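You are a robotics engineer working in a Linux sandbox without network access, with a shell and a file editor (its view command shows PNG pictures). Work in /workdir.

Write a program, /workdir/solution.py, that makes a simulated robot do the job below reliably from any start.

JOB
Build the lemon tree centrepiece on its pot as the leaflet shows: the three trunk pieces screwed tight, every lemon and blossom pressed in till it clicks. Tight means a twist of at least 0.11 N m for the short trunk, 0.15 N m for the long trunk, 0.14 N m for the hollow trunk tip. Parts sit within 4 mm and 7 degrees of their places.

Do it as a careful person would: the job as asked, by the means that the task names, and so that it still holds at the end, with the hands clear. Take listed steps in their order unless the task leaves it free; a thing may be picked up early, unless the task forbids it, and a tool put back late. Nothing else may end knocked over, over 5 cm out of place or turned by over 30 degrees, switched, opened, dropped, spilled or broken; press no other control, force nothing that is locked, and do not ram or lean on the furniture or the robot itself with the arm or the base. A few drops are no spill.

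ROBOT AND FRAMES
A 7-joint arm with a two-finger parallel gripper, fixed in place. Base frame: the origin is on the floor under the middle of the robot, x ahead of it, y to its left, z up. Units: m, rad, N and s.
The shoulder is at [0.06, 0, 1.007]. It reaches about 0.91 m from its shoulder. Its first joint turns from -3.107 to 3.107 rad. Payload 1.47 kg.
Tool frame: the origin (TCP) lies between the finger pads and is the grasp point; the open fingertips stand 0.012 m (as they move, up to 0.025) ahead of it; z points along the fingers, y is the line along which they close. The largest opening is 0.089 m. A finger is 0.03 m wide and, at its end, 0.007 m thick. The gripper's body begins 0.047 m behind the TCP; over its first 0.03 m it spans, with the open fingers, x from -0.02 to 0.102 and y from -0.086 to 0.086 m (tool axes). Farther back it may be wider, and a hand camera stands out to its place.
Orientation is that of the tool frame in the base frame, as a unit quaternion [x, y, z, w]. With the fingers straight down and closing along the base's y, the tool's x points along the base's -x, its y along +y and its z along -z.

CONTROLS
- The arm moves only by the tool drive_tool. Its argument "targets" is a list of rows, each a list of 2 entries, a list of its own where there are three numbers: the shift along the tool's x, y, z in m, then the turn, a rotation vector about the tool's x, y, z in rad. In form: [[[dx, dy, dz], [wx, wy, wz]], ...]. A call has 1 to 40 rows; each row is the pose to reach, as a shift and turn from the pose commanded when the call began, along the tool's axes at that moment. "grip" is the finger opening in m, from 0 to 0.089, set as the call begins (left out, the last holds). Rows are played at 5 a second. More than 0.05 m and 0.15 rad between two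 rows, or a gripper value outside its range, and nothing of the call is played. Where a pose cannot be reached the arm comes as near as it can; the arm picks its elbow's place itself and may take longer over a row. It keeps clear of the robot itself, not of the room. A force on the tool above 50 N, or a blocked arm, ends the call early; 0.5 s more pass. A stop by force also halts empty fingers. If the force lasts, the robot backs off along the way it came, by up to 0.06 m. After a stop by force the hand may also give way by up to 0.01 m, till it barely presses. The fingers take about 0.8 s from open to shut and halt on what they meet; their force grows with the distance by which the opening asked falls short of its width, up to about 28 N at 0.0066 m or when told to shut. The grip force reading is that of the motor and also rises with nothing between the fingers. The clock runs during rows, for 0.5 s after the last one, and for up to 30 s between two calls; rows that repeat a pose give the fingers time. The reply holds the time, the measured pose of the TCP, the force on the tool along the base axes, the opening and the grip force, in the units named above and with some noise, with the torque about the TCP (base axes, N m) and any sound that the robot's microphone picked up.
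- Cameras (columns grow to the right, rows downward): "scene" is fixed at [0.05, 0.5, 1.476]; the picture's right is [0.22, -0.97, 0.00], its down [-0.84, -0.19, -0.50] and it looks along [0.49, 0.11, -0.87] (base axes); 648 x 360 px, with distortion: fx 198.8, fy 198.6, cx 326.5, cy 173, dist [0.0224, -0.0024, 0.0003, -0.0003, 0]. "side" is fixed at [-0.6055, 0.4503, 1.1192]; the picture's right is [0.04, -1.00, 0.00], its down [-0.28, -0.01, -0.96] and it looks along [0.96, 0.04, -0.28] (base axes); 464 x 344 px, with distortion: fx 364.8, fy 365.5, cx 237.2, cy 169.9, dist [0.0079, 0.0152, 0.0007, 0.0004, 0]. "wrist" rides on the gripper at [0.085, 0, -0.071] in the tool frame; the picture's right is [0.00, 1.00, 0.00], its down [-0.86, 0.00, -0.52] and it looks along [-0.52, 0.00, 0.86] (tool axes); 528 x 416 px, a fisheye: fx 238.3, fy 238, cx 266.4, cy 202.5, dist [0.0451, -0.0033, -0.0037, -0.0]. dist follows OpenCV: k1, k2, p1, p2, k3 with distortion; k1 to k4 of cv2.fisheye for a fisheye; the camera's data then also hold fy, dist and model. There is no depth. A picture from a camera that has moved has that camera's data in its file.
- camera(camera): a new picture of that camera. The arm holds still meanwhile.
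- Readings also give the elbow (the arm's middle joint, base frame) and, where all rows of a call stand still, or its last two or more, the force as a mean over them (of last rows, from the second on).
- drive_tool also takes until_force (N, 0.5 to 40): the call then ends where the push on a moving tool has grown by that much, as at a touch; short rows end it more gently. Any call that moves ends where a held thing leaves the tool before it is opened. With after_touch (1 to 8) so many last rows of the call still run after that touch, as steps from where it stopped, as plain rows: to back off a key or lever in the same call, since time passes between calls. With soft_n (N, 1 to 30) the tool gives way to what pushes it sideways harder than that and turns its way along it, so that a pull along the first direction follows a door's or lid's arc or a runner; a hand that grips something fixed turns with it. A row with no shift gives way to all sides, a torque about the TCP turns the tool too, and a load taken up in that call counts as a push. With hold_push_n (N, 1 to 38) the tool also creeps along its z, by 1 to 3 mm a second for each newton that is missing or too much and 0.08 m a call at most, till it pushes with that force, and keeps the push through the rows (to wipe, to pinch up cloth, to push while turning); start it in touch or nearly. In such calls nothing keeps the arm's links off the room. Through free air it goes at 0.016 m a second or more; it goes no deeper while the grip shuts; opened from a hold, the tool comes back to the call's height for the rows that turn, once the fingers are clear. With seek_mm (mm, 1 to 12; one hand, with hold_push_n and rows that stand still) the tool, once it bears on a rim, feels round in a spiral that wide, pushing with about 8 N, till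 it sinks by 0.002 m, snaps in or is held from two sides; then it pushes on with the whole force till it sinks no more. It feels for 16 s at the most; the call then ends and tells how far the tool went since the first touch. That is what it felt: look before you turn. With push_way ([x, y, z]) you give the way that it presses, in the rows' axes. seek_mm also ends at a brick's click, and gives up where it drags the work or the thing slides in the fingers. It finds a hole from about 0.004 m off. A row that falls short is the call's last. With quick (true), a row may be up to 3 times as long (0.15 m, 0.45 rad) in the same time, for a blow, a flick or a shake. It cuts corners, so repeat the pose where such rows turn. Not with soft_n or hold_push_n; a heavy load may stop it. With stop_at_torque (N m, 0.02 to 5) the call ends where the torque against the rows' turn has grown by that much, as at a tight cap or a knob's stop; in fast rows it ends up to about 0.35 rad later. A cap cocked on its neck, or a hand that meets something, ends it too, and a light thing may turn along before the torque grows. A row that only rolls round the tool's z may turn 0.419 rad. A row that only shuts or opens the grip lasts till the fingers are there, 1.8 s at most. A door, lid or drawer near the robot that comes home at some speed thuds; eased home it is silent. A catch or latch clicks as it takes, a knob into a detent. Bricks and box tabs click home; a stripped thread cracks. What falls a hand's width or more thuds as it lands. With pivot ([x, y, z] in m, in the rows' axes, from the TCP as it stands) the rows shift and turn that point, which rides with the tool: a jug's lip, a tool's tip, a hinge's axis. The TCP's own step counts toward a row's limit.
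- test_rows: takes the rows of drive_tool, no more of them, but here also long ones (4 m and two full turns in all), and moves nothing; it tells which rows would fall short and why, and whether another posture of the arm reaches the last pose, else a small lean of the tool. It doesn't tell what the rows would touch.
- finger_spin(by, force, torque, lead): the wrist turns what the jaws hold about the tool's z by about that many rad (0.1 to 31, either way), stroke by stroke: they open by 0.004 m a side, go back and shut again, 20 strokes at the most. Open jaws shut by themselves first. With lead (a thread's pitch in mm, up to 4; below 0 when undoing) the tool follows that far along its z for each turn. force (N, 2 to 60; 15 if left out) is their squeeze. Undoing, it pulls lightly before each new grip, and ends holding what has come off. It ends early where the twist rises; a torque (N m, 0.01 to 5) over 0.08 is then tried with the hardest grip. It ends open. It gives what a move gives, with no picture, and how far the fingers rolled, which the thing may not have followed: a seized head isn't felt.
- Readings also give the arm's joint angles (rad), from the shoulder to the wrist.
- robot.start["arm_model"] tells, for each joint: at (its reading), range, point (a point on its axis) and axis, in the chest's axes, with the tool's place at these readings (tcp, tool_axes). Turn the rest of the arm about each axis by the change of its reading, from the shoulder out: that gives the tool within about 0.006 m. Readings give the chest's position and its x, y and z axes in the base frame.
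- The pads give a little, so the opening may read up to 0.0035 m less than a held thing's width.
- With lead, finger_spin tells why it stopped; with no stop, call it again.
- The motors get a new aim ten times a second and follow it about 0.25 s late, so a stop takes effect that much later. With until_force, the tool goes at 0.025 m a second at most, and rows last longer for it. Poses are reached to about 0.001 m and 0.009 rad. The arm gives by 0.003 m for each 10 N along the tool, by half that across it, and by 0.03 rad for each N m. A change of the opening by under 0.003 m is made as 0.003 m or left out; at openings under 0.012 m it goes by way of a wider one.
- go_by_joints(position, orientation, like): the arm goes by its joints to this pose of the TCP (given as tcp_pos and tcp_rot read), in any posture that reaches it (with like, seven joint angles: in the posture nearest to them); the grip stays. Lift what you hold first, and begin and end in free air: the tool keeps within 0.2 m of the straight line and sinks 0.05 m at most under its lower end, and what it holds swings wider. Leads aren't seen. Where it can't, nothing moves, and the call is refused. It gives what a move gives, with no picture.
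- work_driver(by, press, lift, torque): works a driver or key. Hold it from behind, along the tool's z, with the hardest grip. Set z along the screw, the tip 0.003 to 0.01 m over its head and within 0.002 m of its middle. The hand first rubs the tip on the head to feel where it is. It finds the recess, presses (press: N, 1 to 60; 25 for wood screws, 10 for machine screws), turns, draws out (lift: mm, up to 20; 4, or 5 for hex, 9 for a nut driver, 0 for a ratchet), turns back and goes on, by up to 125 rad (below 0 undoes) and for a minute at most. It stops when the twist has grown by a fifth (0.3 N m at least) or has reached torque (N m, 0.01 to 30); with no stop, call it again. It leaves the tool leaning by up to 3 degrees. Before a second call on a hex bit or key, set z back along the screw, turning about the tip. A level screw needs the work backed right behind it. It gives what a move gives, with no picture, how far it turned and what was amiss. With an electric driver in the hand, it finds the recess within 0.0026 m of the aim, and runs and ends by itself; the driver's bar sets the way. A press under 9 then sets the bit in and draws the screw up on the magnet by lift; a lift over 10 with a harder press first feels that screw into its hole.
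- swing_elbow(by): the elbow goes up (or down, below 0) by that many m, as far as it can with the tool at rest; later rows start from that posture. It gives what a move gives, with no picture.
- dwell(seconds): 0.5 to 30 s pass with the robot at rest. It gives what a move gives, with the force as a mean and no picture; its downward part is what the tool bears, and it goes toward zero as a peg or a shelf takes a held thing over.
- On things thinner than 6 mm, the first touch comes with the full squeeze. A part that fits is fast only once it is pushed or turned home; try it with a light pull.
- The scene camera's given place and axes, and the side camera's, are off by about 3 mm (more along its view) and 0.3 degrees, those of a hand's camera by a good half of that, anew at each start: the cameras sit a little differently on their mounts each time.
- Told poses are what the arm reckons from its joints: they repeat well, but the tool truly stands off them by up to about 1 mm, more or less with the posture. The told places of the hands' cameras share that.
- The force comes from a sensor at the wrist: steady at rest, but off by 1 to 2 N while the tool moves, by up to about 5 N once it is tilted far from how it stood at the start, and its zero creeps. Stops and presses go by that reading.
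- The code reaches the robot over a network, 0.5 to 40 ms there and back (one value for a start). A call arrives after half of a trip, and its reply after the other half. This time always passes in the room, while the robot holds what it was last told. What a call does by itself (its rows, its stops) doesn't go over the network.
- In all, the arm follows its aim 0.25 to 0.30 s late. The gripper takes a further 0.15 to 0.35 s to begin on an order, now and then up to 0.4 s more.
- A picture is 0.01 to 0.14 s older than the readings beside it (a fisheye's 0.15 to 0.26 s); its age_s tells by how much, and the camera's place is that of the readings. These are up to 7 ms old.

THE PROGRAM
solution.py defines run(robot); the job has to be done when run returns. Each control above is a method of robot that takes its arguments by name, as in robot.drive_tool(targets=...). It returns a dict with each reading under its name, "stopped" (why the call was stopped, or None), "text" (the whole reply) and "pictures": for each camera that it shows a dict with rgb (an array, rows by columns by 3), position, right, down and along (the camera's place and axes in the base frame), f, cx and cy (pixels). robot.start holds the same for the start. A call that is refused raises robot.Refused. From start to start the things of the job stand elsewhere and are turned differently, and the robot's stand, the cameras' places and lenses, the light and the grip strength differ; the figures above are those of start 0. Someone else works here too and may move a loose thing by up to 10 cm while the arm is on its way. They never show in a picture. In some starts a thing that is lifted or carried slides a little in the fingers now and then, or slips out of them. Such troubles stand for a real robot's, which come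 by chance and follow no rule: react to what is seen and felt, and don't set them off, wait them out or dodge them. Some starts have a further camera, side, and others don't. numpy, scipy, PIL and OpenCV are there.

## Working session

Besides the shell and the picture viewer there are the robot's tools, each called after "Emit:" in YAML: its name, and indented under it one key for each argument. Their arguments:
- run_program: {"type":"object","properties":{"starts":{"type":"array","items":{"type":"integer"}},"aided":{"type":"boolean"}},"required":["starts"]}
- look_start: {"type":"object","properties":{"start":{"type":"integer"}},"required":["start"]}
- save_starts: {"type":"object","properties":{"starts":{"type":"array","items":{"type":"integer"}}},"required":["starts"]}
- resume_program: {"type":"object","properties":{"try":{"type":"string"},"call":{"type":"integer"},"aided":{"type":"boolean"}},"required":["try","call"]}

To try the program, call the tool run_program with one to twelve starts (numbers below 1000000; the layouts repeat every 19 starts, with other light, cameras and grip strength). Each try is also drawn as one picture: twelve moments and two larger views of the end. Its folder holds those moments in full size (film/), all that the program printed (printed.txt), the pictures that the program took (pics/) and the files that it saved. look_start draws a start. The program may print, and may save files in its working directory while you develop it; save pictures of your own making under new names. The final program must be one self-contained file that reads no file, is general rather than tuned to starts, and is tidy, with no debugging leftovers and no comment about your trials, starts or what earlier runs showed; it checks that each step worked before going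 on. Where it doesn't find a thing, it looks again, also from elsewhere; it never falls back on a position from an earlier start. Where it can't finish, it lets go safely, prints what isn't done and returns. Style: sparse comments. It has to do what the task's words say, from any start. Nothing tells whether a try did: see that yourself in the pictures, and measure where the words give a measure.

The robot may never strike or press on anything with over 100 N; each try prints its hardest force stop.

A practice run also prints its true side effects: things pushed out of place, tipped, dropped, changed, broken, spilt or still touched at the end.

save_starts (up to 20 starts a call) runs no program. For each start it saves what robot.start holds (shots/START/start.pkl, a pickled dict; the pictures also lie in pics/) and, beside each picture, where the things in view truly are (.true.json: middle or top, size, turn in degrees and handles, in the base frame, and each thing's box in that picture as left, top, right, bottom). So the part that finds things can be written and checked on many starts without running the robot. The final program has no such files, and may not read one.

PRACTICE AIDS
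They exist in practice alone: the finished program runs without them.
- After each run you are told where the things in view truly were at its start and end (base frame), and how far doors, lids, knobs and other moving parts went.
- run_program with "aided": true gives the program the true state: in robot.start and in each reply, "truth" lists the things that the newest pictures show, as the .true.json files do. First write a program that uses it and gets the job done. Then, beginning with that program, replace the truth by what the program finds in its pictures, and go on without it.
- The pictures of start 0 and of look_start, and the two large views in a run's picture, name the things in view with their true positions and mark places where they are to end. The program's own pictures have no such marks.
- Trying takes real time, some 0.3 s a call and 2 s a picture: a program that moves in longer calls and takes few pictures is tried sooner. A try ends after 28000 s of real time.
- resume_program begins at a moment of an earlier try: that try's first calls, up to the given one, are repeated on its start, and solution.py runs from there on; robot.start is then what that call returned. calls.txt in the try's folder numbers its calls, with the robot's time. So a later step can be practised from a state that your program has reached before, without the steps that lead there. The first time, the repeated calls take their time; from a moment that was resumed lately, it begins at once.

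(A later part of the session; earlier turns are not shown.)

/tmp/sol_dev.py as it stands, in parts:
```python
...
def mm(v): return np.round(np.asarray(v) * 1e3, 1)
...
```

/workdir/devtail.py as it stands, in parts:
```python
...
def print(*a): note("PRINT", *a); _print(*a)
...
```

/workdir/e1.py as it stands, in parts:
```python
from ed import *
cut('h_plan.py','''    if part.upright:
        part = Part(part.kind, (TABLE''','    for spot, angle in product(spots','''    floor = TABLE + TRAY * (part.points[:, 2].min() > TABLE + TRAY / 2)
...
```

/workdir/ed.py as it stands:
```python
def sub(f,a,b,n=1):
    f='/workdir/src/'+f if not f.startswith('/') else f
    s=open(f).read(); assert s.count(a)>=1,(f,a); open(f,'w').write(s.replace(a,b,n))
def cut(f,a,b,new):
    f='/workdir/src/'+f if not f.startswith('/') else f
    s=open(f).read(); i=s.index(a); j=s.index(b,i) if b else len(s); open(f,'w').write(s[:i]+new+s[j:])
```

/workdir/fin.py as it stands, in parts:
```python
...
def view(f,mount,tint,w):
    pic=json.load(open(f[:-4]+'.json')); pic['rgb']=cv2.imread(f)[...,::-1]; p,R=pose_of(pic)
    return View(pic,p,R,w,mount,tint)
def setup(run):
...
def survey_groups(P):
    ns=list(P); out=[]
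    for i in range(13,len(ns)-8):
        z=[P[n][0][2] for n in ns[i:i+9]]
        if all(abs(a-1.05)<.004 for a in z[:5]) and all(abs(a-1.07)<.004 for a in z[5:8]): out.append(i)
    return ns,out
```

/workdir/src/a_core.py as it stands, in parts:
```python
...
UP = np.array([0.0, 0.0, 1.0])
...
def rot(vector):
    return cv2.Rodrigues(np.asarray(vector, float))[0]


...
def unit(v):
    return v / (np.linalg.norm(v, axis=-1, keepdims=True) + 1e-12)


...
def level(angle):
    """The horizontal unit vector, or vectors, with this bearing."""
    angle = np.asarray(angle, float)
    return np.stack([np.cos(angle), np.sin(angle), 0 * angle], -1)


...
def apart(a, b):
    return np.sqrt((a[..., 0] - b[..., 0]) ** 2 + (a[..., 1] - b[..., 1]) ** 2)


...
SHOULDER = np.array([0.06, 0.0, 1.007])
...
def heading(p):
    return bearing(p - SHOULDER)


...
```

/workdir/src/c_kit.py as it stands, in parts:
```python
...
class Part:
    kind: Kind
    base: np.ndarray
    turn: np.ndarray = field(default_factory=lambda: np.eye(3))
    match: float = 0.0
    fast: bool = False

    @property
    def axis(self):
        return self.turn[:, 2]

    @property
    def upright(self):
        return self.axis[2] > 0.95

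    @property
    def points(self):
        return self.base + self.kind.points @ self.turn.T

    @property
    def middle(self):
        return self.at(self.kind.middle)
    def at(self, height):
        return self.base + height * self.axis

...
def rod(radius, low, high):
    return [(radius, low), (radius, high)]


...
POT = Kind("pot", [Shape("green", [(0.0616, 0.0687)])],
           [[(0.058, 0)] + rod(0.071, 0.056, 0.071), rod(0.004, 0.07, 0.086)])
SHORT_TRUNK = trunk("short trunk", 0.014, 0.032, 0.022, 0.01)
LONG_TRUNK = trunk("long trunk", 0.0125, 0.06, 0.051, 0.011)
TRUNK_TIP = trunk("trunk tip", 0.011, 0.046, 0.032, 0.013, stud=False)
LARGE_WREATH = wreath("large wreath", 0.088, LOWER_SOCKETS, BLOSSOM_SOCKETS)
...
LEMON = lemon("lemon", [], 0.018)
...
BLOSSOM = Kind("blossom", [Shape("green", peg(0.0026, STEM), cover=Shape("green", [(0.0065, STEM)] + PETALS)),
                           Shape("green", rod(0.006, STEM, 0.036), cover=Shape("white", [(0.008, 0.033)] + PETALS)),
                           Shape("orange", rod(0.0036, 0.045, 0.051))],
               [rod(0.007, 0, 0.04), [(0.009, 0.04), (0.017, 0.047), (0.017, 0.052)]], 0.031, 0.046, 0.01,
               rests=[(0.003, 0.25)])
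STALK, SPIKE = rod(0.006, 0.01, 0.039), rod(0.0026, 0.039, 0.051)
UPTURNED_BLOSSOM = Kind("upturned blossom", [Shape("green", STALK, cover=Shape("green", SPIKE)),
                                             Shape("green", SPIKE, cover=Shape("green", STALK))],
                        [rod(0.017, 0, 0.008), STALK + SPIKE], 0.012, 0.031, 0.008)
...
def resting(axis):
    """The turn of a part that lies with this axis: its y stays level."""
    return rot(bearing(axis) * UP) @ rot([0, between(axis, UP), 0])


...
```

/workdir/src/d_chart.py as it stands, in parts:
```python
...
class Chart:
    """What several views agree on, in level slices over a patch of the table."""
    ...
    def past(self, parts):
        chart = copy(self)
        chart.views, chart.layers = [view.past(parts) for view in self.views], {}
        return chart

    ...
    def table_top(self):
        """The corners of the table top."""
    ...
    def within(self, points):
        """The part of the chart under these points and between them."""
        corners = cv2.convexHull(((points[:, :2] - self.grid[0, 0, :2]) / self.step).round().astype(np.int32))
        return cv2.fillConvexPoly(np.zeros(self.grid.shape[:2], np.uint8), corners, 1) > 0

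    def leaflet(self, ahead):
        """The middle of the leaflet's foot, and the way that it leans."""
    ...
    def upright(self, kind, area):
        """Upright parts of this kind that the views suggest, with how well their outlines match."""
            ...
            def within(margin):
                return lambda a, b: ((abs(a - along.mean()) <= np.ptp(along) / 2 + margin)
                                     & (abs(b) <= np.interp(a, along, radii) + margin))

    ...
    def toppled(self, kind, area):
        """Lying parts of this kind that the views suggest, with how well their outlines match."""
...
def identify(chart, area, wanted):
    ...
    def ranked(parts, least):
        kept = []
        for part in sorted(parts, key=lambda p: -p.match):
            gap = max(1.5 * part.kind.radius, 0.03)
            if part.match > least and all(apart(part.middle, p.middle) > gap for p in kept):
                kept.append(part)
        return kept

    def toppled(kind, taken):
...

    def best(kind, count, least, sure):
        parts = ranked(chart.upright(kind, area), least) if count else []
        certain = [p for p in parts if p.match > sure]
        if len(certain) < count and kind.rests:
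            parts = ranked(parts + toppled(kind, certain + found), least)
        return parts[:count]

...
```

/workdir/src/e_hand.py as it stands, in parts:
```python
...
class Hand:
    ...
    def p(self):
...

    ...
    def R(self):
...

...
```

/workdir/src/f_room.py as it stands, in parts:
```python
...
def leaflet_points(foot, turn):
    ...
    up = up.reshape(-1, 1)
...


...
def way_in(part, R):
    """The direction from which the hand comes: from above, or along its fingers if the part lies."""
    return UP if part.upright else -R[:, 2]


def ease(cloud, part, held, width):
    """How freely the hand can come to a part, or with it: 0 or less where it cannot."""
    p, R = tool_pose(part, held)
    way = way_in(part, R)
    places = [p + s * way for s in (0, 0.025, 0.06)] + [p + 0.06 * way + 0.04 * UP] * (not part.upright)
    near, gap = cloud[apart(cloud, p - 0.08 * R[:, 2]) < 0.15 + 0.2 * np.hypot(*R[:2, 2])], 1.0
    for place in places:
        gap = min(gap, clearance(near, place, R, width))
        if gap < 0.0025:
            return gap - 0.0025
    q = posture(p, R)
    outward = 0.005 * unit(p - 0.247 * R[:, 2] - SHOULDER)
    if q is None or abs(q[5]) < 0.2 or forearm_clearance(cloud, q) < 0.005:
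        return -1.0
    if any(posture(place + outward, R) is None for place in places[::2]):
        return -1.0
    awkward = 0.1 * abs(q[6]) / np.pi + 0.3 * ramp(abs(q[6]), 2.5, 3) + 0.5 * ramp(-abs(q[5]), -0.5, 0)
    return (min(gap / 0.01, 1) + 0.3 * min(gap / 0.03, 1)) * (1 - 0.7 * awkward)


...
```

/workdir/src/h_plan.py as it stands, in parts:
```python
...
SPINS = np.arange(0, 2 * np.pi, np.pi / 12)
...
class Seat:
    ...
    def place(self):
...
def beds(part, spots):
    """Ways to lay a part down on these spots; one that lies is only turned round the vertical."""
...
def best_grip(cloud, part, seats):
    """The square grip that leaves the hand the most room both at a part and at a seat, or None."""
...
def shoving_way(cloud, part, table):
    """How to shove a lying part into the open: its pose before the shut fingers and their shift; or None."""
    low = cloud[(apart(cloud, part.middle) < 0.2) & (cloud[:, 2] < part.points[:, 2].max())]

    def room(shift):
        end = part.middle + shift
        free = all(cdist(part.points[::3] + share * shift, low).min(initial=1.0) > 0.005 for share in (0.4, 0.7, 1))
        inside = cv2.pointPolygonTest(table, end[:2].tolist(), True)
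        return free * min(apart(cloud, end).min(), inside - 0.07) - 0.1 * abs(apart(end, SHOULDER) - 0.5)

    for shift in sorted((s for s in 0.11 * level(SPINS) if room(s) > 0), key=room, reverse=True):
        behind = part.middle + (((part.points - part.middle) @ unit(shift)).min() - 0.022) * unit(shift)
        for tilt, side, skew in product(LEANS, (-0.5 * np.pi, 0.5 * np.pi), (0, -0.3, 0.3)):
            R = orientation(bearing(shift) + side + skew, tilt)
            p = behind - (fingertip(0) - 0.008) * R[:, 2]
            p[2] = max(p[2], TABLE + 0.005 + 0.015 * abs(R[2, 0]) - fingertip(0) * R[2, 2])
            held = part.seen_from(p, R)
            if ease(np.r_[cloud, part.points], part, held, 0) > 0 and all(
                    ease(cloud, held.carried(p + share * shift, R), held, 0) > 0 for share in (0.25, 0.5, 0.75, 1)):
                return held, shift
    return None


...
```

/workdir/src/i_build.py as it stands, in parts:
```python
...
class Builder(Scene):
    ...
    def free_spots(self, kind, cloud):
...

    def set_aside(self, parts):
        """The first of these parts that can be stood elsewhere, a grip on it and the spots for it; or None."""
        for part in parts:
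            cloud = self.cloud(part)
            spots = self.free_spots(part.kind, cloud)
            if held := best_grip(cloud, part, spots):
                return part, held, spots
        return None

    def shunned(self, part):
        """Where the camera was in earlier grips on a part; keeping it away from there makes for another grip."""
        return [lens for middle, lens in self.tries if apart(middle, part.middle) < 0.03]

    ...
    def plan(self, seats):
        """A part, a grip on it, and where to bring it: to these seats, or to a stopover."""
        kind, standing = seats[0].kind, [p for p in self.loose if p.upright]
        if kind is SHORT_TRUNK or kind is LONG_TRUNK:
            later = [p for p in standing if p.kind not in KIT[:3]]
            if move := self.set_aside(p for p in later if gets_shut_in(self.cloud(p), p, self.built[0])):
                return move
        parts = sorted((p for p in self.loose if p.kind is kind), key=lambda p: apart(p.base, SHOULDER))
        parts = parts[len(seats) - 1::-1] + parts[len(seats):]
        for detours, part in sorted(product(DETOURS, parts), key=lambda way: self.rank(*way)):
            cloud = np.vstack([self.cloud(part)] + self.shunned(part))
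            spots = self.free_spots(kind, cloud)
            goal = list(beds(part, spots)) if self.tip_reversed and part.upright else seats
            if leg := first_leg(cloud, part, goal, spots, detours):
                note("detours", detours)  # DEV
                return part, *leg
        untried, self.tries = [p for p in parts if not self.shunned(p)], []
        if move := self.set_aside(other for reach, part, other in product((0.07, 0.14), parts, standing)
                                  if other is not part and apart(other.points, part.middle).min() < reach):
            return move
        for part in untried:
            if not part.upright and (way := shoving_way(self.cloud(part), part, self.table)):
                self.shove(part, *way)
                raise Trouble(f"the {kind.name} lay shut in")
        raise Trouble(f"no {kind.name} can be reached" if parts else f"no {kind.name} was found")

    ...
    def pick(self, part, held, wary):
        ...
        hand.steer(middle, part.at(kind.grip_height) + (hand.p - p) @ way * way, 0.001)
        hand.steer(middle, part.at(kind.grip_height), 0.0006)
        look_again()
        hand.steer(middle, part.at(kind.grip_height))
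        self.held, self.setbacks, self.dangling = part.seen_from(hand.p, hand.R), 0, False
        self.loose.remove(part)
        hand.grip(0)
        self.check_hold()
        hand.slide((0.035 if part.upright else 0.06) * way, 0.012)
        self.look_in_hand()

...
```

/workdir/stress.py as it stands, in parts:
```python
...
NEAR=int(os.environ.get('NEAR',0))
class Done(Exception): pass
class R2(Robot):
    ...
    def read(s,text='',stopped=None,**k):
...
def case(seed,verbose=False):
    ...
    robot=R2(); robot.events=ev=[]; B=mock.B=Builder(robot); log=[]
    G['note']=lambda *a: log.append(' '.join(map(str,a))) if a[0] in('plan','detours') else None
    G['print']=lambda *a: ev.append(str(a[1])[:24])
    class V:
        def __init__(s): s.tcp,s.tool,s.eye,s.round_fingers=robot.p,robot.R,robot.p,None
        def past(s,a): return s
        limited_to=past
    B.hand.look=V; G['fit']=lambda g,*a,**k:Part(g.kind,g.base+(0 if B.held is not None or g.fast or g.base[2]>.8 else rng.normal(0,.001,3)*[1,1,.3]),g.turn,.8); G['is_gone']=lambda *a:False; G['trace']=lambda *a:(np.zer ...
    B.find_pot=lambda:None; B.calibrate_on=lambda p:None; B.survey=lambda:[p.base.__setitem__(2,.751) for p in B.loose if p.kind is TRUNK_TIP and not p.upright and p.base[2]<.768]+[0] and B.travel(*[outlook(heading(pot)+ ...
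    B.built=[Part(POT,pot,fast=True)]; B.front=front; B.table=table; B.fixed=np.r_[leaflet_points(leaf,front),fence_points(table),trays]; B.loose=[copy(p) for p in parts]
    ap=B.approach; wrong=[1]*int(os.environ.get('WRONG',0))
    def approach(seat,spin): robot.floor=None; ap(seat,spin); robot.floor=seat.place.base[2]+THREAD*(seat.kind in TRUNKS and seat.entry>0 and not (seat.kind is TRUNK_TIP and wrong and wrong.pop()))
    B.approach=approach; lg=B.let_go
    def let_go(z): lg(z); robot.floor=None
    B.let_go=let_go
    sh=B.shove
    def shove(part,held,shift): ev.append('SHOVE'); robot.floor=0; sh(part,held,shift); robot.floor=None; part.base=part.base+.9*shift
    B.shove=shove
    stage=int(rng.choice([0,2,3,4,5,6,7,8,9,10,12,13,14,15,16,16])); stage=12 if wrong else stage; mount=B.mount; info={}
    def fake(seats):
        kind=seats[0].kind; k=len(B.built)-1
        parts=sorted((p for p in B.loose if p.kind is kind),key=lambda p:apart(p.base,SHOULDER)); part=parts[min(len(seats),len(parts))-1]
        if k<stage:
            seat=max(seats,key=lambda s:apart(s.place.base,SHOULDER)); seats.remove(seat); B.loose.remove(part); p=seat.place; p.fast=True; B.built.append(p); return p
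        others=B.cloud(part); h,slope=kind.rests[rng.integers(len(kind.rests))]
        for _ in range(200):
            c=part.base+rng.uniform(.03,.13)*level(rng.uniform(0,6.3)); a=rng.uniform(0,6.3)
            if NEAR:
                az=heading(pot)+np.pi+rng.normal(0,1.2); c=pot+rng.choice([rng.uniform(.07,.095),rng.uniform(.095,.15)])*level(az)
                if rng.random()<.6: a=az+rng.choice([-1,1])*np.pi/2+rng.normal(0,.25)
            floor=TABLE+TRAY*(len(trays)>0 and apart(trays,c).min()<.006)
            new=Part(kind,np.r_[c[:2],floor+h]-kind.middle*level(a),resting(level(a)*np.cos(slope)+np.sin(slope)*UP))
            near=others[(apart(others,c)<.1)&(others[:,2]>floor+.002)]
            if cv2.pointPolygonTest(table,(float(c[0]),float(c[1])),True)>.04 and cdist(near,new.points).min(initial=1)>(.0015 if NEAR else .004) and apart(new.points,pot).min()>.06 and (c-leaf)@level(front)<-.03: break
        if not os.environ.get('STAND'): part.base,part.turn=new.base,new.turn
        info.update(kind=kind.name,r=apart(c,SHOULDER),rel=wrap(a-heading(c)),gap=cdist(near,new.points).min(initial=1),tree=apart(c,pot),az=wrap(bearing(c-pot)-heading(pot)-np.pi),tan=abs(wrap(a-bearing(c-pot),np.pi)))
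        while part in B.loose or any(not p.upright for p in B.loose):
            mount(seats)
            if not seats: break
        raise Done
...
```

View /workdir/v/a.png

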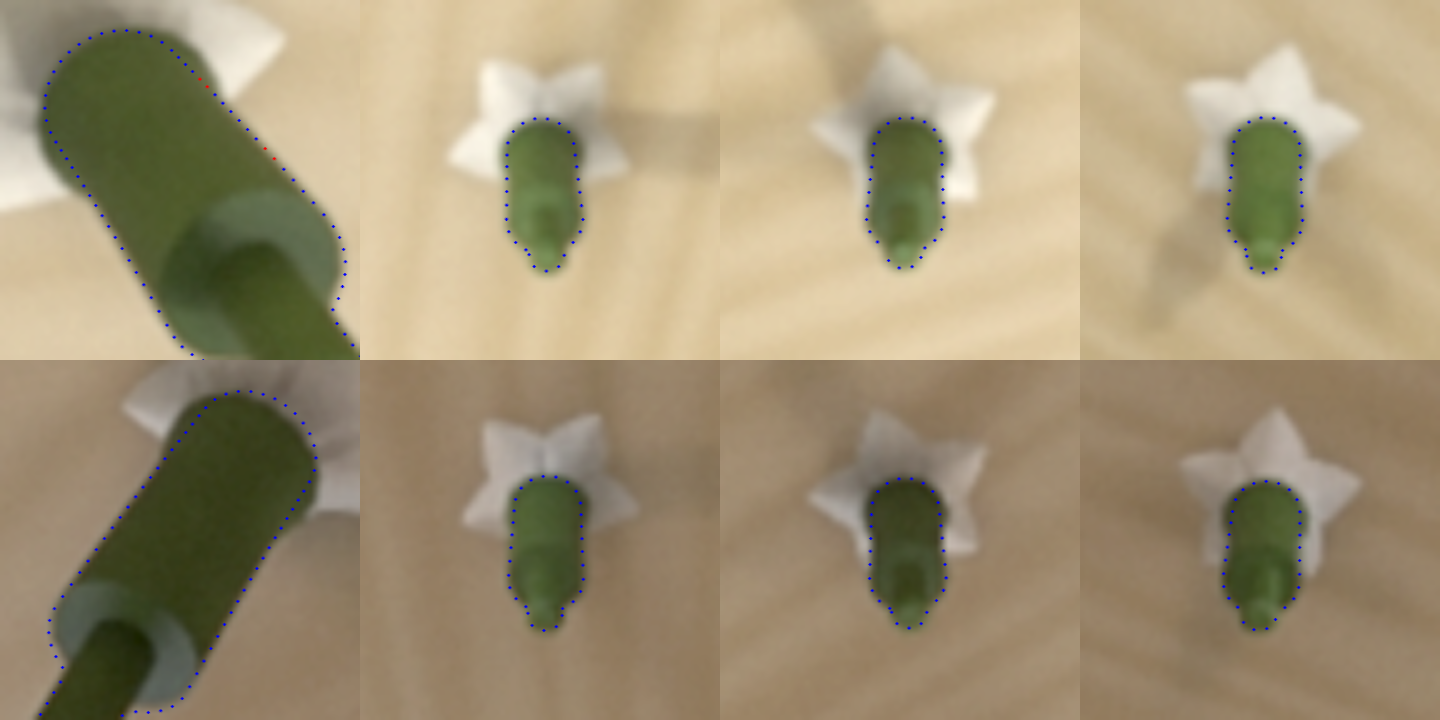

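```bash
cd /workdir; python3 - <<'E'
from ed import *
sub('c_kit.py','rod(0.006, 0.01, 0.039)','rod(0.0058, 0.012, 0.039)')
sub('d_chart.py','''        if len(certain) < count and kind.rests:
''','''        if len(certain) < count and kind.rests:
            parts += ranked(chart.upright(UPTURNED_BLOSSOM, area), 0.28) if kind is BLOSSOM else []
''')
E
cat > t12.py <<'E'
from fin import *
run='031_start103'
F,mount,tint,pot,P=setup(run); ns,gs=survey_groups(P)
built=[Part(POT,pot),Part(SHORT_TRUNK,pot+.07*UP),Part(LARGE_WREATH,pot+.102*UP,rot(np.radians(-141)*UP)),Part(LONG_TRUNK,pot+.132*UP)]
built+=[Part(LEMON,np.r_[x,.843]) for x in ([.387,.49],[.475,.481],[.378,.402],[.466,.392])]+[Part(BLOSSOM,np.r_[x,.843]) for x in ([.496,.434],[.434,.511],[.357,.449])]
V0=[view(F[n],mount,tint,.089) for n in ns[gs[0]:gs[0]+9]]; T=Chart([v.past(built[:1]) for v in V0],pot,.72,.003).table_top(); leaf=leaflet_points(*Chart(V0,pot,.7,.005).leaflet(heading(pot)))
for g in gs[5:8]:
  for k in (9,12):
    V=[view(F[n],mount,tint,.047) for n in ns[g:g+k]]
    ch=Chart([v.past(built) for v in V],pot,.72,.003); area=ch.within(T)&~ch.within(leaf)
    print(ns[g],k,np.round(P[ns[g+k-1]][0],3))
    for name,c in (('up',ch.upright(BLOSSOM,area)),('ly',ch.toppled(BLOSSOM,area)),('ud',ch.upright(UPTURNED_BLOSSOM,area))):
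        print('  ',name,[(mm(p.middle).astype(int).tolist(),round(float(p.match),2),round(float(apart(p.middle,pot)),2)) for p in sorted(c,key=lambda p:-p.match)[:3]])
E
python3 t12.py
```

```text
1054 9 [0.078 0.58  1.07 ]
   up []
   ly [([407, 646, 751], 0.18, 0.21), ([312, 651, 749], 0.18, 0.24), ([402, 583, 748], 0.16, 0.14)]
   ud [([721, 69, 764], 0.6, 0.48)]
1054 12 [0.727 0.066 0.862]
   up []
   ly [([312, 651, 749], 0.18, 0.24), ([407, 647, 751], 0.18, 0.21), ([370, 677, 750], 0.16, 0.24)]
   ud [([722, 69, 764], 0.65, 0.48)]
1124 9 [-0.002  0.577  1.07 ]
   up []
   ly [([406, 647, 751], 0.18, 0.21), ([717, 74, 769], 0.16, 0.47), ([368, 677, 750], 0.16, 0.24)]
   ud [([721, 70, 765], 0.59, 0.47)]
1124 12 [0.719 0.075 0.879]
   up []
   ly [([726, 65, 751], 0.16, 0.48), ([308, 653, 750], 0.15, 0.24), ([309, 656, 748], 0.15, 0.24)]
   ud [([722, 70, 764], 0.64, 0.48)]
1199 9 [-0.082  0.563  1.07 ]
   up [([399, 644, 763], 0.15, 0.2)]
   ly [([314, 654, 748], 0.17, 0.24), ([718, 74, 767], 0.17, 0.47), ([306, 653, 749], 0.16, 0.24)]
   ud [([721, 70, 765], 0.59, 0.47)]
1199 12 [0.719 0.074 0.877]
   up [([399, 644, 763], 0.14, 0.2)]
   ly [([314, 654, 748], 0.17, 0.24), ([726, 65, 751], 0.16, 0.48), ([306, 653, 749], 0.16, 0.24)]
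   ud [([722, 70, 764], 0.63, 0.48)]
```

```bash
cd /workdir; cat > t13.py <<'E'
from fin import *
run='031_start103'
F,mount,tint,pot,P=setup(run); ns,gs=survey_groups(P)
for g in gs[5:]+[len(ns)]:
    print([(n,mm(P[n][0]).astype(int).tolist()) for n in ns[g-3:g]])
E
python3 t13.py; cat runs/031_start110/printed.txt runs/031_start113/printed.txt
```

```text
[(1013, [356, 446, 919]), (1043, [677, 55, 867]), (1048, [736, 55, 810])]
[(1108, [426, 442, 1035]), (1112, [425, 442, 1035]), (1118, [739, 113, 867])]
[(1182, [426, 441, 1035]), (1188, [751, 7, 868]), (1193, [744, 33, 807])]
[(1253, [426, 441, 1035]), (1257, [425, 441, 1035]), (1263, [749, 90, 858])]
[(1335, [425, 441, 1035]), (1339, [425, 441, 1035]), (1343, [426, 441, 1036])]
[(1403, [426, 441, 1036]), (1407, [425, 441, 1036]), (1413, [740, 26, 872])]
[(1472, [425, 441, 1036]), (1476, [425, 441, 1036]), (1482, [698, 96, 874])]
[(1542, [426, 441, 1036]), (1546, [425, 441, 1035]), (1552, [677, 52, 867])]
[(1611, [425, 441, 1036]), (1615, [425, 441, 1036]), (1621, [739, 112, 867])]
[(1681, [426, 441, 1036]), (1685, [425, 441, 1036]), (1691, [739, -14, 867])]
[(1750, [426, 441, 1036]), (1754, [425, 441, 1036]), (1760, [747, 28, 868])]
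[(1820, [426, 441, 1036]), (1824, [425, 441, 1036]), (1830, [746, 92, 858])]
[(1886, [425, 441, 1036]), (1890, [425, 441, 1036]), (1894, [425, 441, 1035])]
[(1980, [674, 125, 847]), (1985, [678, 121, 795]), (1989, [698, 98, 779])]
Setback: the lemon is not where it was
Setback: the hand was stopped on its way
The lemon tree is built.
Setback: the hand was stopped on its way
Setback: the hand was stopped on its way
The lemon tree is built.
```

```bash
cd /workdir; python3 - <<'E'
from ed import *
sub('i_build.py','''        parts = sorted((p for p in self.loose if p.kind is kind), key=lambda p: apart(p.base, SHOULDER))
''','''        kinds = (kind, UPTURNED_BLOSSOM) if kind is BLOSSOM else (kind,)
        parts = sorted((p for p in self.loose if p.kind in kinds), key=lambda p: apart(p.base, SHOULDER))
''')
sub('i_build.py','''            spots = self.free_spots(kind, cloud)
            goal = list(beds(part, spots)) if self.tip_reversed and part.upright else seats
''','''            spots = self.free_spots(part.kind, cloud)
            # What stands on its head is first laid on its side.
            upturned = part.upright and (self.tip_reversed or part.kind is UPTURNED_BLOSSOM)
            goal = list(beds(part, spots)) if upturned else seats
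''')
s=open('/workdir/stress.py').read()
s=s.replace('''        if not os.environ.get('STAND'): part.base,part.turn=new.base,new.turn
''','''        if UD: part.kind,part.base=UPTURNED_BLOSSOM,np.r_[c[:2],floor]
        elif not os.environ.get('STAND'): part.base,part.turn=new.base,new.turn
''').replace("class Done(Exception): pass","UD=int(os.environ.get('UD',0))\nclass Done(Exception): pass",1).replace("stage=12 if wrong else stage;","stage=12 if wrong else int(rng.integers(7,11)) if UD else stage;")
s=s.replace("    B.find_pot=lambda:None; B.calibrate_on=lambda p:None; B.survey=lambda:","""    def flip():
        for p in B.loose:
            if p.kind is UPTURNED_BLOSSOM and not p.upright:
                a=-unit(p.axis*[1,1,0]); p.base=np.r_[p.at(.051)[:2],.743]; p.turn=resting(a*np.cos(.25)+np.sin(.25)*UP); p.kind=BLOSSOM
        return []
    B.find_pot=lambda:None; B.calibrate_on=lambda p:None; B.survey=lambda:flip()+""")
s=s.replace("while part in B.loose or any(not p.upright for p in B.loose):","while part in B.loose or any(not p.upright or p.kind is UPTURNED_BLOSSOM for p in B.loose):").replace("re.findall(r'tilt (\\S+)',' '.join(log))[-2:]","re.findall(r'tilt (\\S+)',' '.join(log))[-3:]")
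open('/workdir/stress.py','w').write(s)
E
(UD=1 timeout 400 python3 stress.py 0 14 > /tmp/s1.txt 2>&1 &) ; UD=1 NEAR=1 timeout 400 python3 stress.py 20 30 > /tmp/s2.txt 2>&1; sleep 5; cat /tmp/s1.txt /tmp/s2.txt | cut -c1-190
```

```text
0 21 k9 ok bloss r0.56 rel0.4 gap0.040 tree0.193 az2.0 tan1.2 5s [] ['0.30', '1.05'] []
1 27 k9 ok bloss r0.54 rel-0.9 gap0.073 tree0.157 az1.2 tan0.7 5s [] ['0.30', '1.05'] []
2 32 k8 ok bloss r0.46 rel0.9 gap0.062 tree0.371 az1.1 tan0.9 6s [] ['0.30', '1.05'] []
3 38 k7 FAIL no blossom can be reached bloss r0.71 rel1.9 gap0.052 tree0.143 az2.9 tan1.0 21s [] ['0.30', '0.30', '0.30'] ['no blossom can be reache', 'no blossom can be reache', 'no blossom
4 39 k10 ok bloss r0.45 rel0.2 gap0.032 tree0.282 az0.9 tan1.2 4s [] ['0.45', '1.05'] []
5 41 k10 ok bloss r0.34 rel1.7 gap1.000 tree0.196 az0.1 tan1.5 4s [] ['0.30', '1.05'] []
6 42 k9 ok bloss r0.49 rel-0.8 gap1.000 tree0.375 az1.0 tan0.6 5s [] ['0.30', '0.75'] []
7 43 k9 ok bloss r0.58 rel2.3 gap1.000 tree0.578 az1.1 tan0.2 4s [] ['0.30', '1.05'] []
8 44 k8 ok bloss r0.36 rel3.0 gap0.029 tree0.214 az0.6 tan1.1 7s [] ['0.30', '0.30', '1.05'] []
9 46 k10 ok bloss r0.46 rel-1.0 gap1.000 tree0.369 az0.9 tan0.5 3s [] ['0.30', '1.05'] []
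10 47 k10 ok bloss r0.42 rel-2.9 gap0.027 tree0.114 az0.0 tan0.2 4s [] ['-0.90', '0.60'] ['short@[ 0.6  0.4  0.   1.9  3.  -0.4 -2.3]']
11 48 k7 ok bloss r0.51 rel0.4 gap0.015 tree0.229 az1.3 tan1.3 7s [] ['0.30', '0.75'] []
12 49 k8 ok bloss r0.56 rel-0.6 gap0.088 tree0.168 az1.5 tan0.8 5s [] ['0.30', '1.20'] []
13 50 k10 ok bloss r0.38 rel2.0 gap1.000 tree0.316 az0.8 tan0.6 4s [] ['0.30', '0.75'] []
20 38 k8 FAIL no grip brings the blossom to its seat bloss r0.49 rel2.5 gap0.024 tree0.100 az0.5 tan1.2 27s [] ['-0.00', '-0.00', '-0.00'] []
21 39 k10 ok bloss r0.45 rel-0.2 gap0.027 tree0.118 az-0.1 tan0.2 4s [] ['0.60', '1.20'] []
22 41 k8 FAIL no blossom can be reached bloss r0.55 rel0.2 gap0.022 tree0.095 az1.7 tan1.4 18s [] ['0.30', '0.30'] ['no blossom can be reache', 'no blossom can be reache', 'no blossom can be
23 42 k9 FAIL no blossom can be reached bloss r0.49 rel0.6 gap0.003 tree0.091 az0.5 tan0.0 17s [] ['0.30', '0.15'] ['no blossom can be reache', 'no blossom can be reache', 'no blossom can be
24 43 k8 ok bloss r0.51 rel-2.5 gap0.034 tree0.119 az-1.0 tan1.3 6s [] ['0.30', '1.05'] []
25 44 k7 ok bloss r0.36 rel-1.1 gap0.059 tree0.149 az0.0 tan1.1 9s [] ['0.30', '0.30', '1.05'] []
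26 46 k8 ok bloss r0.59 rel-2.7 gap0.056 tree0.130 az1.6 tan1.4 5s [] ['0.30', '1.05'] []
27 47 k9 FAIL no blossom can be reached bloss r0.49 rel2.5 gap0.011 tree0.096 az1.0 tan1.3 16s [] ['0.30'] ['no blossom can be reache', 'no blossom can be reache', 'no blossom can be reache'
28 48 k10 FAIL no blossom can be reached bloss r0.44 rel-1.3 gap0.006 tree0.078 az0.3 tan1.5 14s [] ['-0.00'] ['no blossom can be reache', 'no blossom can be reache', 'no blossom can be reac
29 49 k7 FAIL no blossom can be reached bloss r0.63 rel2.1 gap0.007 tree0.086 az-2.7 tan1.5 23s [] ['0.30', '0.30', '0.15'] ['no blossom can be reache', 'no blossom can be reache', 'no bloss
```

```bash
cd /workdir; python3 - <<'E'
from ed import *
sub('f_room.py','''    """The direction from which the hand comes: from above, or along its fingers if the part lies."""
    return UP if part.upright else -R[:, 2]
''','''    """The direction from which the hand comes: from above, or along its fingers if the part has toppled."""
    return -R[:, 2] if part.toppled else UP
''')
sub('f_room.py','''+ 0.04 * UP] * (not part.upright)''','''+ 0.04 * UP] * part.toppled''')
sub('c_kit.py','''    @property
    def points(self):
''','''    @property
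    def toppled(self):
        return not self.upright or self.kind is UPTURNED_BLOSSOM

    @property
    def points(self):
''')
sub('i_build.py','''(0.035 if part.upright else 0.06) * way''','''(0.06 if part.toppled else 0.035) * way''')
sub('i_build.py','''            if not part.upright and (way := shoving_way''','''            if part.toppled and (way := shoving_way''')
sub('h_plan.py','''"""How to shove a lying part''','''"""How to shove a toppled part''')
E
(UD=1 NEAR=1 timeout 500 python3 stress.py 30 42 > /tmp/s1.txt 2>&1 &) ; UD=1 NEAR=1 timeout 500 python3 stress.py 20 30 > /tmp/s2.txt 2>&1; sleep 15; cat /tmp/s2.txt /tmp/s1.txt | cut -c1-190
```

```text
20 38 k8 ok bloss r0.49 rel2.5 gap0.024 tree0.100 az0.5 tan1.2 6s [] ['0.30', '0.30', '1.05'] []
21 39 k10 ok bloss r0.45 rel-0.2 gap0.027 tree0.118 az-0.1 tan0.2 4s [] ['0.45', '1.05'] []
22 41 k8 ok bloss r0.55 rel0.2 gap0.022 tree0.095 az1.7 tan1.4 5s [] ['0.45', '1.05'] []
23 42 k9 ok bloss r0.49 rel0.6 gap0.003 tree0.091 az0.5 tan0.0 6s [] ['0.45', '0.75'] []
24 43 k8 ok bloss r0.51 rel-2.5 gap0.034 tree0.119 az-1.0 tan1.3 6s [] ['0.30', '1.05'] []
25 44 k7 ok bloss r0.36 rel-1.1 gap0.059 tree0.149 az0.0 tan1.1 9s [] ['0.30', '0.30', '1.05'] []
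26 46 k8 ok bloss r0.59 rel-2.7 gap0.056 tree0.130 az1.6 tan1.4 5s [] ['0.30', '1.05'] []
27 47 k9 ok bloss r0.49 rel2.5 gap0.011 tree0.096 az1.0 tan1.3 5s [] ['0.45', '1.05'] []
28 48 k10 FAIL no blossom can be reached bloss r0.44 rel-1.3 gap0.006 tree0.078 az0.3 tan1.5 24s [] ['-0.00'] ['no blossom can be reache', 'no blossom can be reache', 'no blossom can be reac
29 49 k7 FAIL no blossom can be reached bloss r0.63 rel2.1 gap0.007 tree0.086 az-2.7 tan1.5 31s [] ['0.30', '0.30', '0.15'] ['no blossom can be reache', 'no blossom can be reache', 'no bloss
30 50 k7 ok bloss r0.42 rel1.4 gap0.041 tree0.113 az-0.3 tan1.3 8s [] ['0.30', '0.30', '0.75'] []
31 73 k10 ok bloss r0.52 rel2.8 gap0.004 tree0.098 az0.9 tan1.4 5s [] ['0.45', '0.45', '0.90'] []
32 94 k7 ok bloss r0.41 rel1.8 gap0.005 tree0.148 az-0.8 tan0.3 8s [] ['0.30', '0.30', '1.05'] []
33 96 k8 ok bloss r0.63 rel2.7 gap0.023 tree0.137 az-1.9 tan1.5 6s [] ['0.45', '1.05'] []
34 21 k7 ok bloss r0.40 rel-0.8 gap0.017 tree0.090 az0.8 tan1.4 9s [] ['0.30', '0.45', '1.05'] []
35 27 k8 FAIL no blossom can be reached bloss r0.65 rel1.9 gap0.015 tree0.095 az-2.5 tan1.4 34s [] ['0.30', '0.30', '-0.00'] ['no blossom can be reache', 'no blossom can be reache', 'no blos
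36 32 k7 ok bloss r0.49 rel-0.0 gap0.006 tree0.083 az1.3 tan1.5 13s [] ['-0.00', '-1.20', '1.05'] []
37 38 k9 FAIL no grip brings the blossom to its seat bloss r0.55 rel-3.1 gap0.006 tree0.081 az1.1 tan1.2 29s [] ['-0.00', '-0.00', '-0.00'] []
```

```bash
cd /workdir; cat /tmp/s1.txt | tail -4 | cut -c1-190; cat > t14.py <<'E'
import os; os.environ.update(UD='1',NEAR='1')
from stress import *
import stress
pl=Builder.plan
def plan(s,seats):
    r=pl(s,seats); builtins.print(r[0].kind.name,np.round(r[0].base,3),'goal',len(r[2]),r[2][0].entry,np.round(r[2][0].place.axis,1)); return r
Builder.plan=plan
case(37)
E
timeout 300 python3 t14.py | cut -c1-200
```

```text
36 32 k7 ok bloss r0.49 rel-0.0 gap0.006 tree0.083 az1.3 tan1.5 13s [] ['-0.00', '-1.20', '1.05'] []
37 38 k9 FAIL no grip brings the blossom to its seat bloss r0.55 rel-3.1 gap0.006 tree0.081 az1.1 tan1.2 29s [] ['-0.00', '-0.00', '-0.00'] []
38 39 k8 ok bloss r0.44 rel2.2 gap0.067 tree0.141 az0.3 tan1.3 6s [] ['0.45', '1.05'] []
39 41 k9 ok bloss r0.52 rel0.8 gap0.022 tree0.103 az-1.4 tan0.8 5s [] ['0.30', '1.05'] []
blossom [0.5   0.144 0.74 ] goal 2 0.013 [0. 0. 1.]
trunk tip [0.462 0.321 0.739] goal 3 0.0 [0. 0. 1.]
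trunk tip [0.494 0.248 0.74 ] goal 3 0.0 [0. 0. 1.]
trunk tip [0.494 0.248 0.74 ] goal 3 0.0 [0. 0. 1.]
trunk tip [0.494 0.248 0.74 ] goal 3 0.0 [0. 0. 1.]
trunk tip [0.494 0.248 0.74 ] goal 3 0.0 [0. 0. 1.]
trunk tip [0.494 0.248 0.74 ] goal 3 0.0 [0. 0. 1.]
trunk tip [0.494 0.248 0.74 ] goal 3 0.0 [0. 0. 1.]
trunk tip [0.494 0.248 0.74 ] goal 3 0.0 [0. 0. 1.]
trunk tip [0.494 0.248 0.74 ] goal 3 0.0 [0. 0. 1.]
trunk tip [0.494 0.248 0.74 ] goal 3 0.0 [0. 0. 1.]
trunk tip [0.494 0.248 0.74 ] goal 3 0.0 [0. 0. 1.]
trunk tip [0.494 0.248 0.74 ] goal 3 0.0 [0. 0. 1.]
trunk tip [0.494 0.248 0.74 ] goal 3 0.0 [0. 0. 1.]
trunk tip [0.494 0.248 0.74 ] goal 3 0.0 [0. 0. 1.]
37 38 k9 FAIL no grip brings the blossom to its seat bloss r0.55 rel-3.1 gap0.006 tree0.081 az1.1 tan1.2 29s [] ['-0.00', '-0.00', '-0.00'] []
```

```bash
cd /workdir; python3 - <<'E'
from ed import *
cut('i_build.py','''    def set_aside(self, parts):''','''    def shunned''','''    def set_aside(self, parts, hemmed=()):
        """The first of these parts that can be stood away from the hemmed ones, a grip and spots for it; or None."""
        for part in parts:
            cloud = self.cloud(part)
            spots = self.free_spots(part.kind, np.vstack([cloud] + [p.middle + 0.1 * level(SPINS) for p in hemmed]))
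            if held := best_grip(cloud, part, spots):
                return part, held, spots
        return None

''')
sub('i_build.py','''        if move := self.set_aside(other for reach, part, other in product((0.07, 0.14), parts, standing)
                                  if other is not part and apart(other.points, part.middle).min() < reach):
            return move
''','''        neighbours = [other for reach, part, other in product((0.07, 0.14), parts, standing)
                      if other is not part and apart(other.points, part.middle).min() < reach]
        if move := self.set_aside(neighbours, parts):
            return move
''')
E
timeout 300 python3 t14.py | cut -c1-200; cat x_chaos3.py; cat > x_flip.py <<'E'


_plan = Builder.plan
def _flip_plan(self, seats):
    if seats[0].kind is TRUNK_TIP and not _state.get("flipped"):
        _state["flipped"] = self.tip_reversed = True
        print("TEST: the tip is turned over on purpose")
    return _plan(self, seats)
Builder.plan = _flip_plan
E
./build.sh dev x_flip.py; (timeout 1500 python3 ev.py 025:0 026 029_start83 023_start45 > /tmp/ev.txt 2>&1 &)
```

```text
blossom [0.5   0.144 0.74 ] goal 2 0.013 [0. 0. 1.]
trunk tip [0.462 0.321 0.739] goal 3 0.0 [0. 0. 1.]
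37 38 k9 FAIL no blossom can be reached bloss r0.55 rel-3.1 gap0.006 tree0.081 az1.1 tan1.2 33s [] ['0.30', '0.15'] ['no blossom can be reache', 'no blossom can be reache', 'no blossom can be reache',


# dev: lets some parts fall on their way to the tree, and goes on past a lemon or blossom that fails
_place, _mount, _done, _rng = Builder.place, Builder.mount, set(), []
def _chaos_place(b, seats):
    hand = b.hand
    if not _rng: _rng.append(np.random.default_rng(int(hand.robot.start["pictures"]["wrist"]["rgb"].sum())))
    rng, k = _rng[0], len(b.built)
    chance = {LEMON: .15, BLOSSOM: .12, TRUNK_TIP: .55, LEAFY_LEMON: .6}.get(b.held.kind, .12)
    if k not in _done and b.origin.upright and rng.random() < chance and len(_done) < 4:
        room, seat, spin = landing(b.cloud(), b.held, seats)
        if room > 0:
            p, R = tool_pose(spun(seat.place, spin), b.held)
            routes = journey(b.cloud(), (hand.p, hand.R), hand.joints, (p + .06 * UP, R), hand.width, b.held)
            if len(routes) == 1:
                poses = routes[0][:-1]; d = rng.uniform(.13, .26)
                i = next((i for i, (p, _) in enumerate(poses) if apart(p, b.built[0].base) < d), len(poses) - 1)
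                if i < len(poses) - 2:
                    _done.add(k); note("CHAOS", b.held.kind.name, poses[i][0] - b.built[0].base)
                    hand.slide(poses[0][0] - hand.p + 1e-4)
                    if i > 1: hand.follow(poses[1:i], .025)
                    hand.shift(unit(poses[i + 1][0] - hand.p) * min(.03, np.linalg.norm(poses[i + 2][0] - hand.p)), step=.006, grip=float(b.held.kind.width + .012))
                    hand.call("dwell", seconds=1.); hand.grip(0)
                    raise Trouble("CHAOS drop")
    return _place(b, seats)
def _chaos_mount(b, seats):
    try: return _mount(b, seats)
    except Trouble as t:
        if seats[0].kind in TRUNKS + WREATHS: raise
        print("SKIPPED", seats.pop().kind.name, t)
        if b.held is not None: b.held = None; b.hand.grip(.08)
Builder.place, Builder.mount = _chaos_place, _chaos_mount
ATTEMPTS = 9
1855 solution.py
```

Emit:
run_program:
  starts: [103,106]
  aided: true

```text
start 103: the program ran to its end; ended at 1270 s after 829 calls; force stops 0; side effects: none; picture: runs/032_start103/film.png
truly, at the start (base frame, m): large leaf wreath middle [0.746, 0.46, 0.755], turned -110.0 degrees; small leaf wreath middle [0.36, 0.622, 0.755], turned 142.0 degrees; short trunk middle [0.503, 0.351, 0.779], turned 166.0 degrees; long trunk middle [0.47, 0.312, 0.793], turned -16.0 degrees; hollow trunk tip middle [0.35, 0.185, 0.763], turned 76.0 degrees; lemon pick middle [0.134, 0.763, 0.777], turned -17.0 degrees; lemon pick middle [0.04, 0.526, 0.777], turned 56.0 degrees; lemon pick middle [0.209, 0.641, 0.777], turned -175.0 degrees; lemon pick middle [0.296, 0.473, 0.777], turned -44.0 degrees; lemon pick middle [0.141, 0.382, 0.777], turned -101.0 degrees; lemon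 pick middle [0.303, 0.738, 0.777], turned 1.0 degrees; lemon pick middle [0.343, 0.324, 0.777], turned 18.0 degrees; blossom pick middle [0.687, 0.002, 0.765], turned -83.0 degrees; blossom pick middle [0.431, 0.208, 0.765], turned 25.0 degrees; blossom pick middle [0.593, -0.009, 0.765], turned 67.0 degrees; blossom pick middle [0.423, 0.132, 0.765], turned 54.0 degrees
truly, at the end (base frame, m): large leaf wreath middle [0.815, 0.486, 0.755], turned -114.0 degrees; small leaf wreath middle [0.36, 0.622, 0.755], turned 142.0 degrees; short trunk middle [0.427, 0.441, 0.849], turned 121.0 degrees; long trunk middle [0.47, 0.312, 0.793], turned -16.0 degrees; hollow trunk tip middle [0.35, 0.185, 0.763], turned 76.0 degrees; lemon pick middle [0.134, 0.763, 0.777], turned -17.0 degrees; lemon pick middle [0.04, 0.526, 0.777], turned 56.0 degrees; lemon pick middle [0.209, 0.641, 0.777], turned -175.0 degrees; lemon pick middle [0.296, 0.473, 0.777], turned -44.0 degrees; lemon pick middle [0.141, 0.382, 0.777], turned -101.0 degrees; lemon pick middle [0.303, 0.738, 0.777], turned 1.0 degrees; lemon pick middle [0.343, 0.324, 0.777], turned 18.0 degrees; blossom pick middle [0.687, 0.002, 0.765], turned -83.0 degrees; blossom pick middle [0.431, 0.208, 0.765], turned 25.0 degrees; blossom pick middle [0.593, -0.009, 0.765], turned 67.0 degrees; blossom pick middle [0.423, 0.132, 0.765], turned 54.0 degrees
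Setback: the large wreath is not where it was
Setback: no large wreath can be reached
Setback: no large wreath can be reached
Setback: no large wreath can be reached
Setback: no large wreath can be reached
Setback: no large wreath can be reached
Setback: no large wreath can be reached
Setback: no large wreath can be reached
Setback: no large wreath can be reached
Setback: no large wreath can be reached
Setback: no large wreath can be reached
Setback: no large wreath can be reached
Setback: no large wreath can be reached
Setback: no large wreath can be reached
Stopped: no large wreath can be reached
Not done: large wreath, long trunk, lemon, lemon, lemon, lemon, lemon, lemon, lemon, blossom, blossom, blossom, blossom, small wreath, trunk tip, leafy lemon

start 106: the program ran to its end; ended at 2401 s after 1646 calls; force stops 0; side effects: none; picture: runs/032_start106/film.png
truly, at the start (base frame, m): large leaf wreath middle [0.749, -0.273, 0.755], turned -171.0 degrees; small leaf wreath middle [0.653, 0.255, 0.755], turned 177.0 degrees; short trunk middle [0.391, 0.164, 0.779], turned -86.0 degrees; long trunk middle [0.431, -0.202, 0.793], turned -107.0 degrees; hollow trunk tip middle [0.427, 0.059, 0.763], turned -172.0 degrees; lemon pick middle [0.415, 0.354, 0.777], turned 138.0 degrees; lemon pick middle [0.665, 0.391, 0.777], turned -22.0 degrees; lemon pick middle [0.416, 0.271, 0.777], turned -79.0 degrees; lemon pick middle [0.468, 0.179, 0.783], turned -87.0 degrees; lemon pick middle [0.426, 0.492, 0.777], turned -3.0 degrees; lemon pick middle [0.475, -0.014, 0.777], turned 62.0 degrees; lemon pick middle [0.643, 0.138, 0.777], turned 85.0 degrees; blossom pick middle [0.57, -0.133, 0.765], turned -17.0 degrees; blossom pick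 middle [0.612, -0.215, 0.765], turned -36.0 degrees; blossom pick middle [0.458, -0.095, 0.765], turned -177.0 degrees; blossom pick middle [0.407, -0.048, 0.765], turned 80.0 degrees
truly, at the end (base frame, m): large leaf wreath middle [0.615, 0.009, 0.857], turned -177.0 degrees; small leaf wreath middle [0.614, 0.01, 0.947], turned 153.0 degrees; short trunk middle [0.614, 0.01, 0.849], turned 123.0 degrees; long trunk middle [0.614, 0.01, 0.925], turned -103.0 degrees; hollow trunk tip middle [0.614, 0.01, 0.985], turned -76.0 degrees; lemon pick middle [0.678, 0.014, 0.881], turned 96.0 degrees; lemon pick middle [0.639, -0.027, 0.971], turned 11.0 degrees; lemon pick middle [0.619, -0.053, 0.881], turned 59.0 degrees; lemon pick middle [0.611, 0.072, 0.881], turned -54.0 degrees; lemon pick middle [0.634, 0.049, 0.971], turned -9.0 degrees; lemon pick middle [0.552, 0.006, 0.881], turned 50.0 degrees; lemon pick middle [0.571, 0.007, 0.971], turned 13.0 degrees; blossom pick middle [0.661, 0.062, 0.87], turned 31.0 degrees; blossom pick middle [0.667, -0.037, 0.87], turned 27.0 degrees; blossom pick middle [0.562, 0.056, 0.87], turned -68.0 degrees; blossom pick middle [0.568, -0.043, 0.87], turned 83.0 degrees
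TEST: the tip is turned over on purpose
Setback: the trunk tip meets no thread, so it is upside down
Setback: the lemon is not where it was
The lemon tree is built.
```

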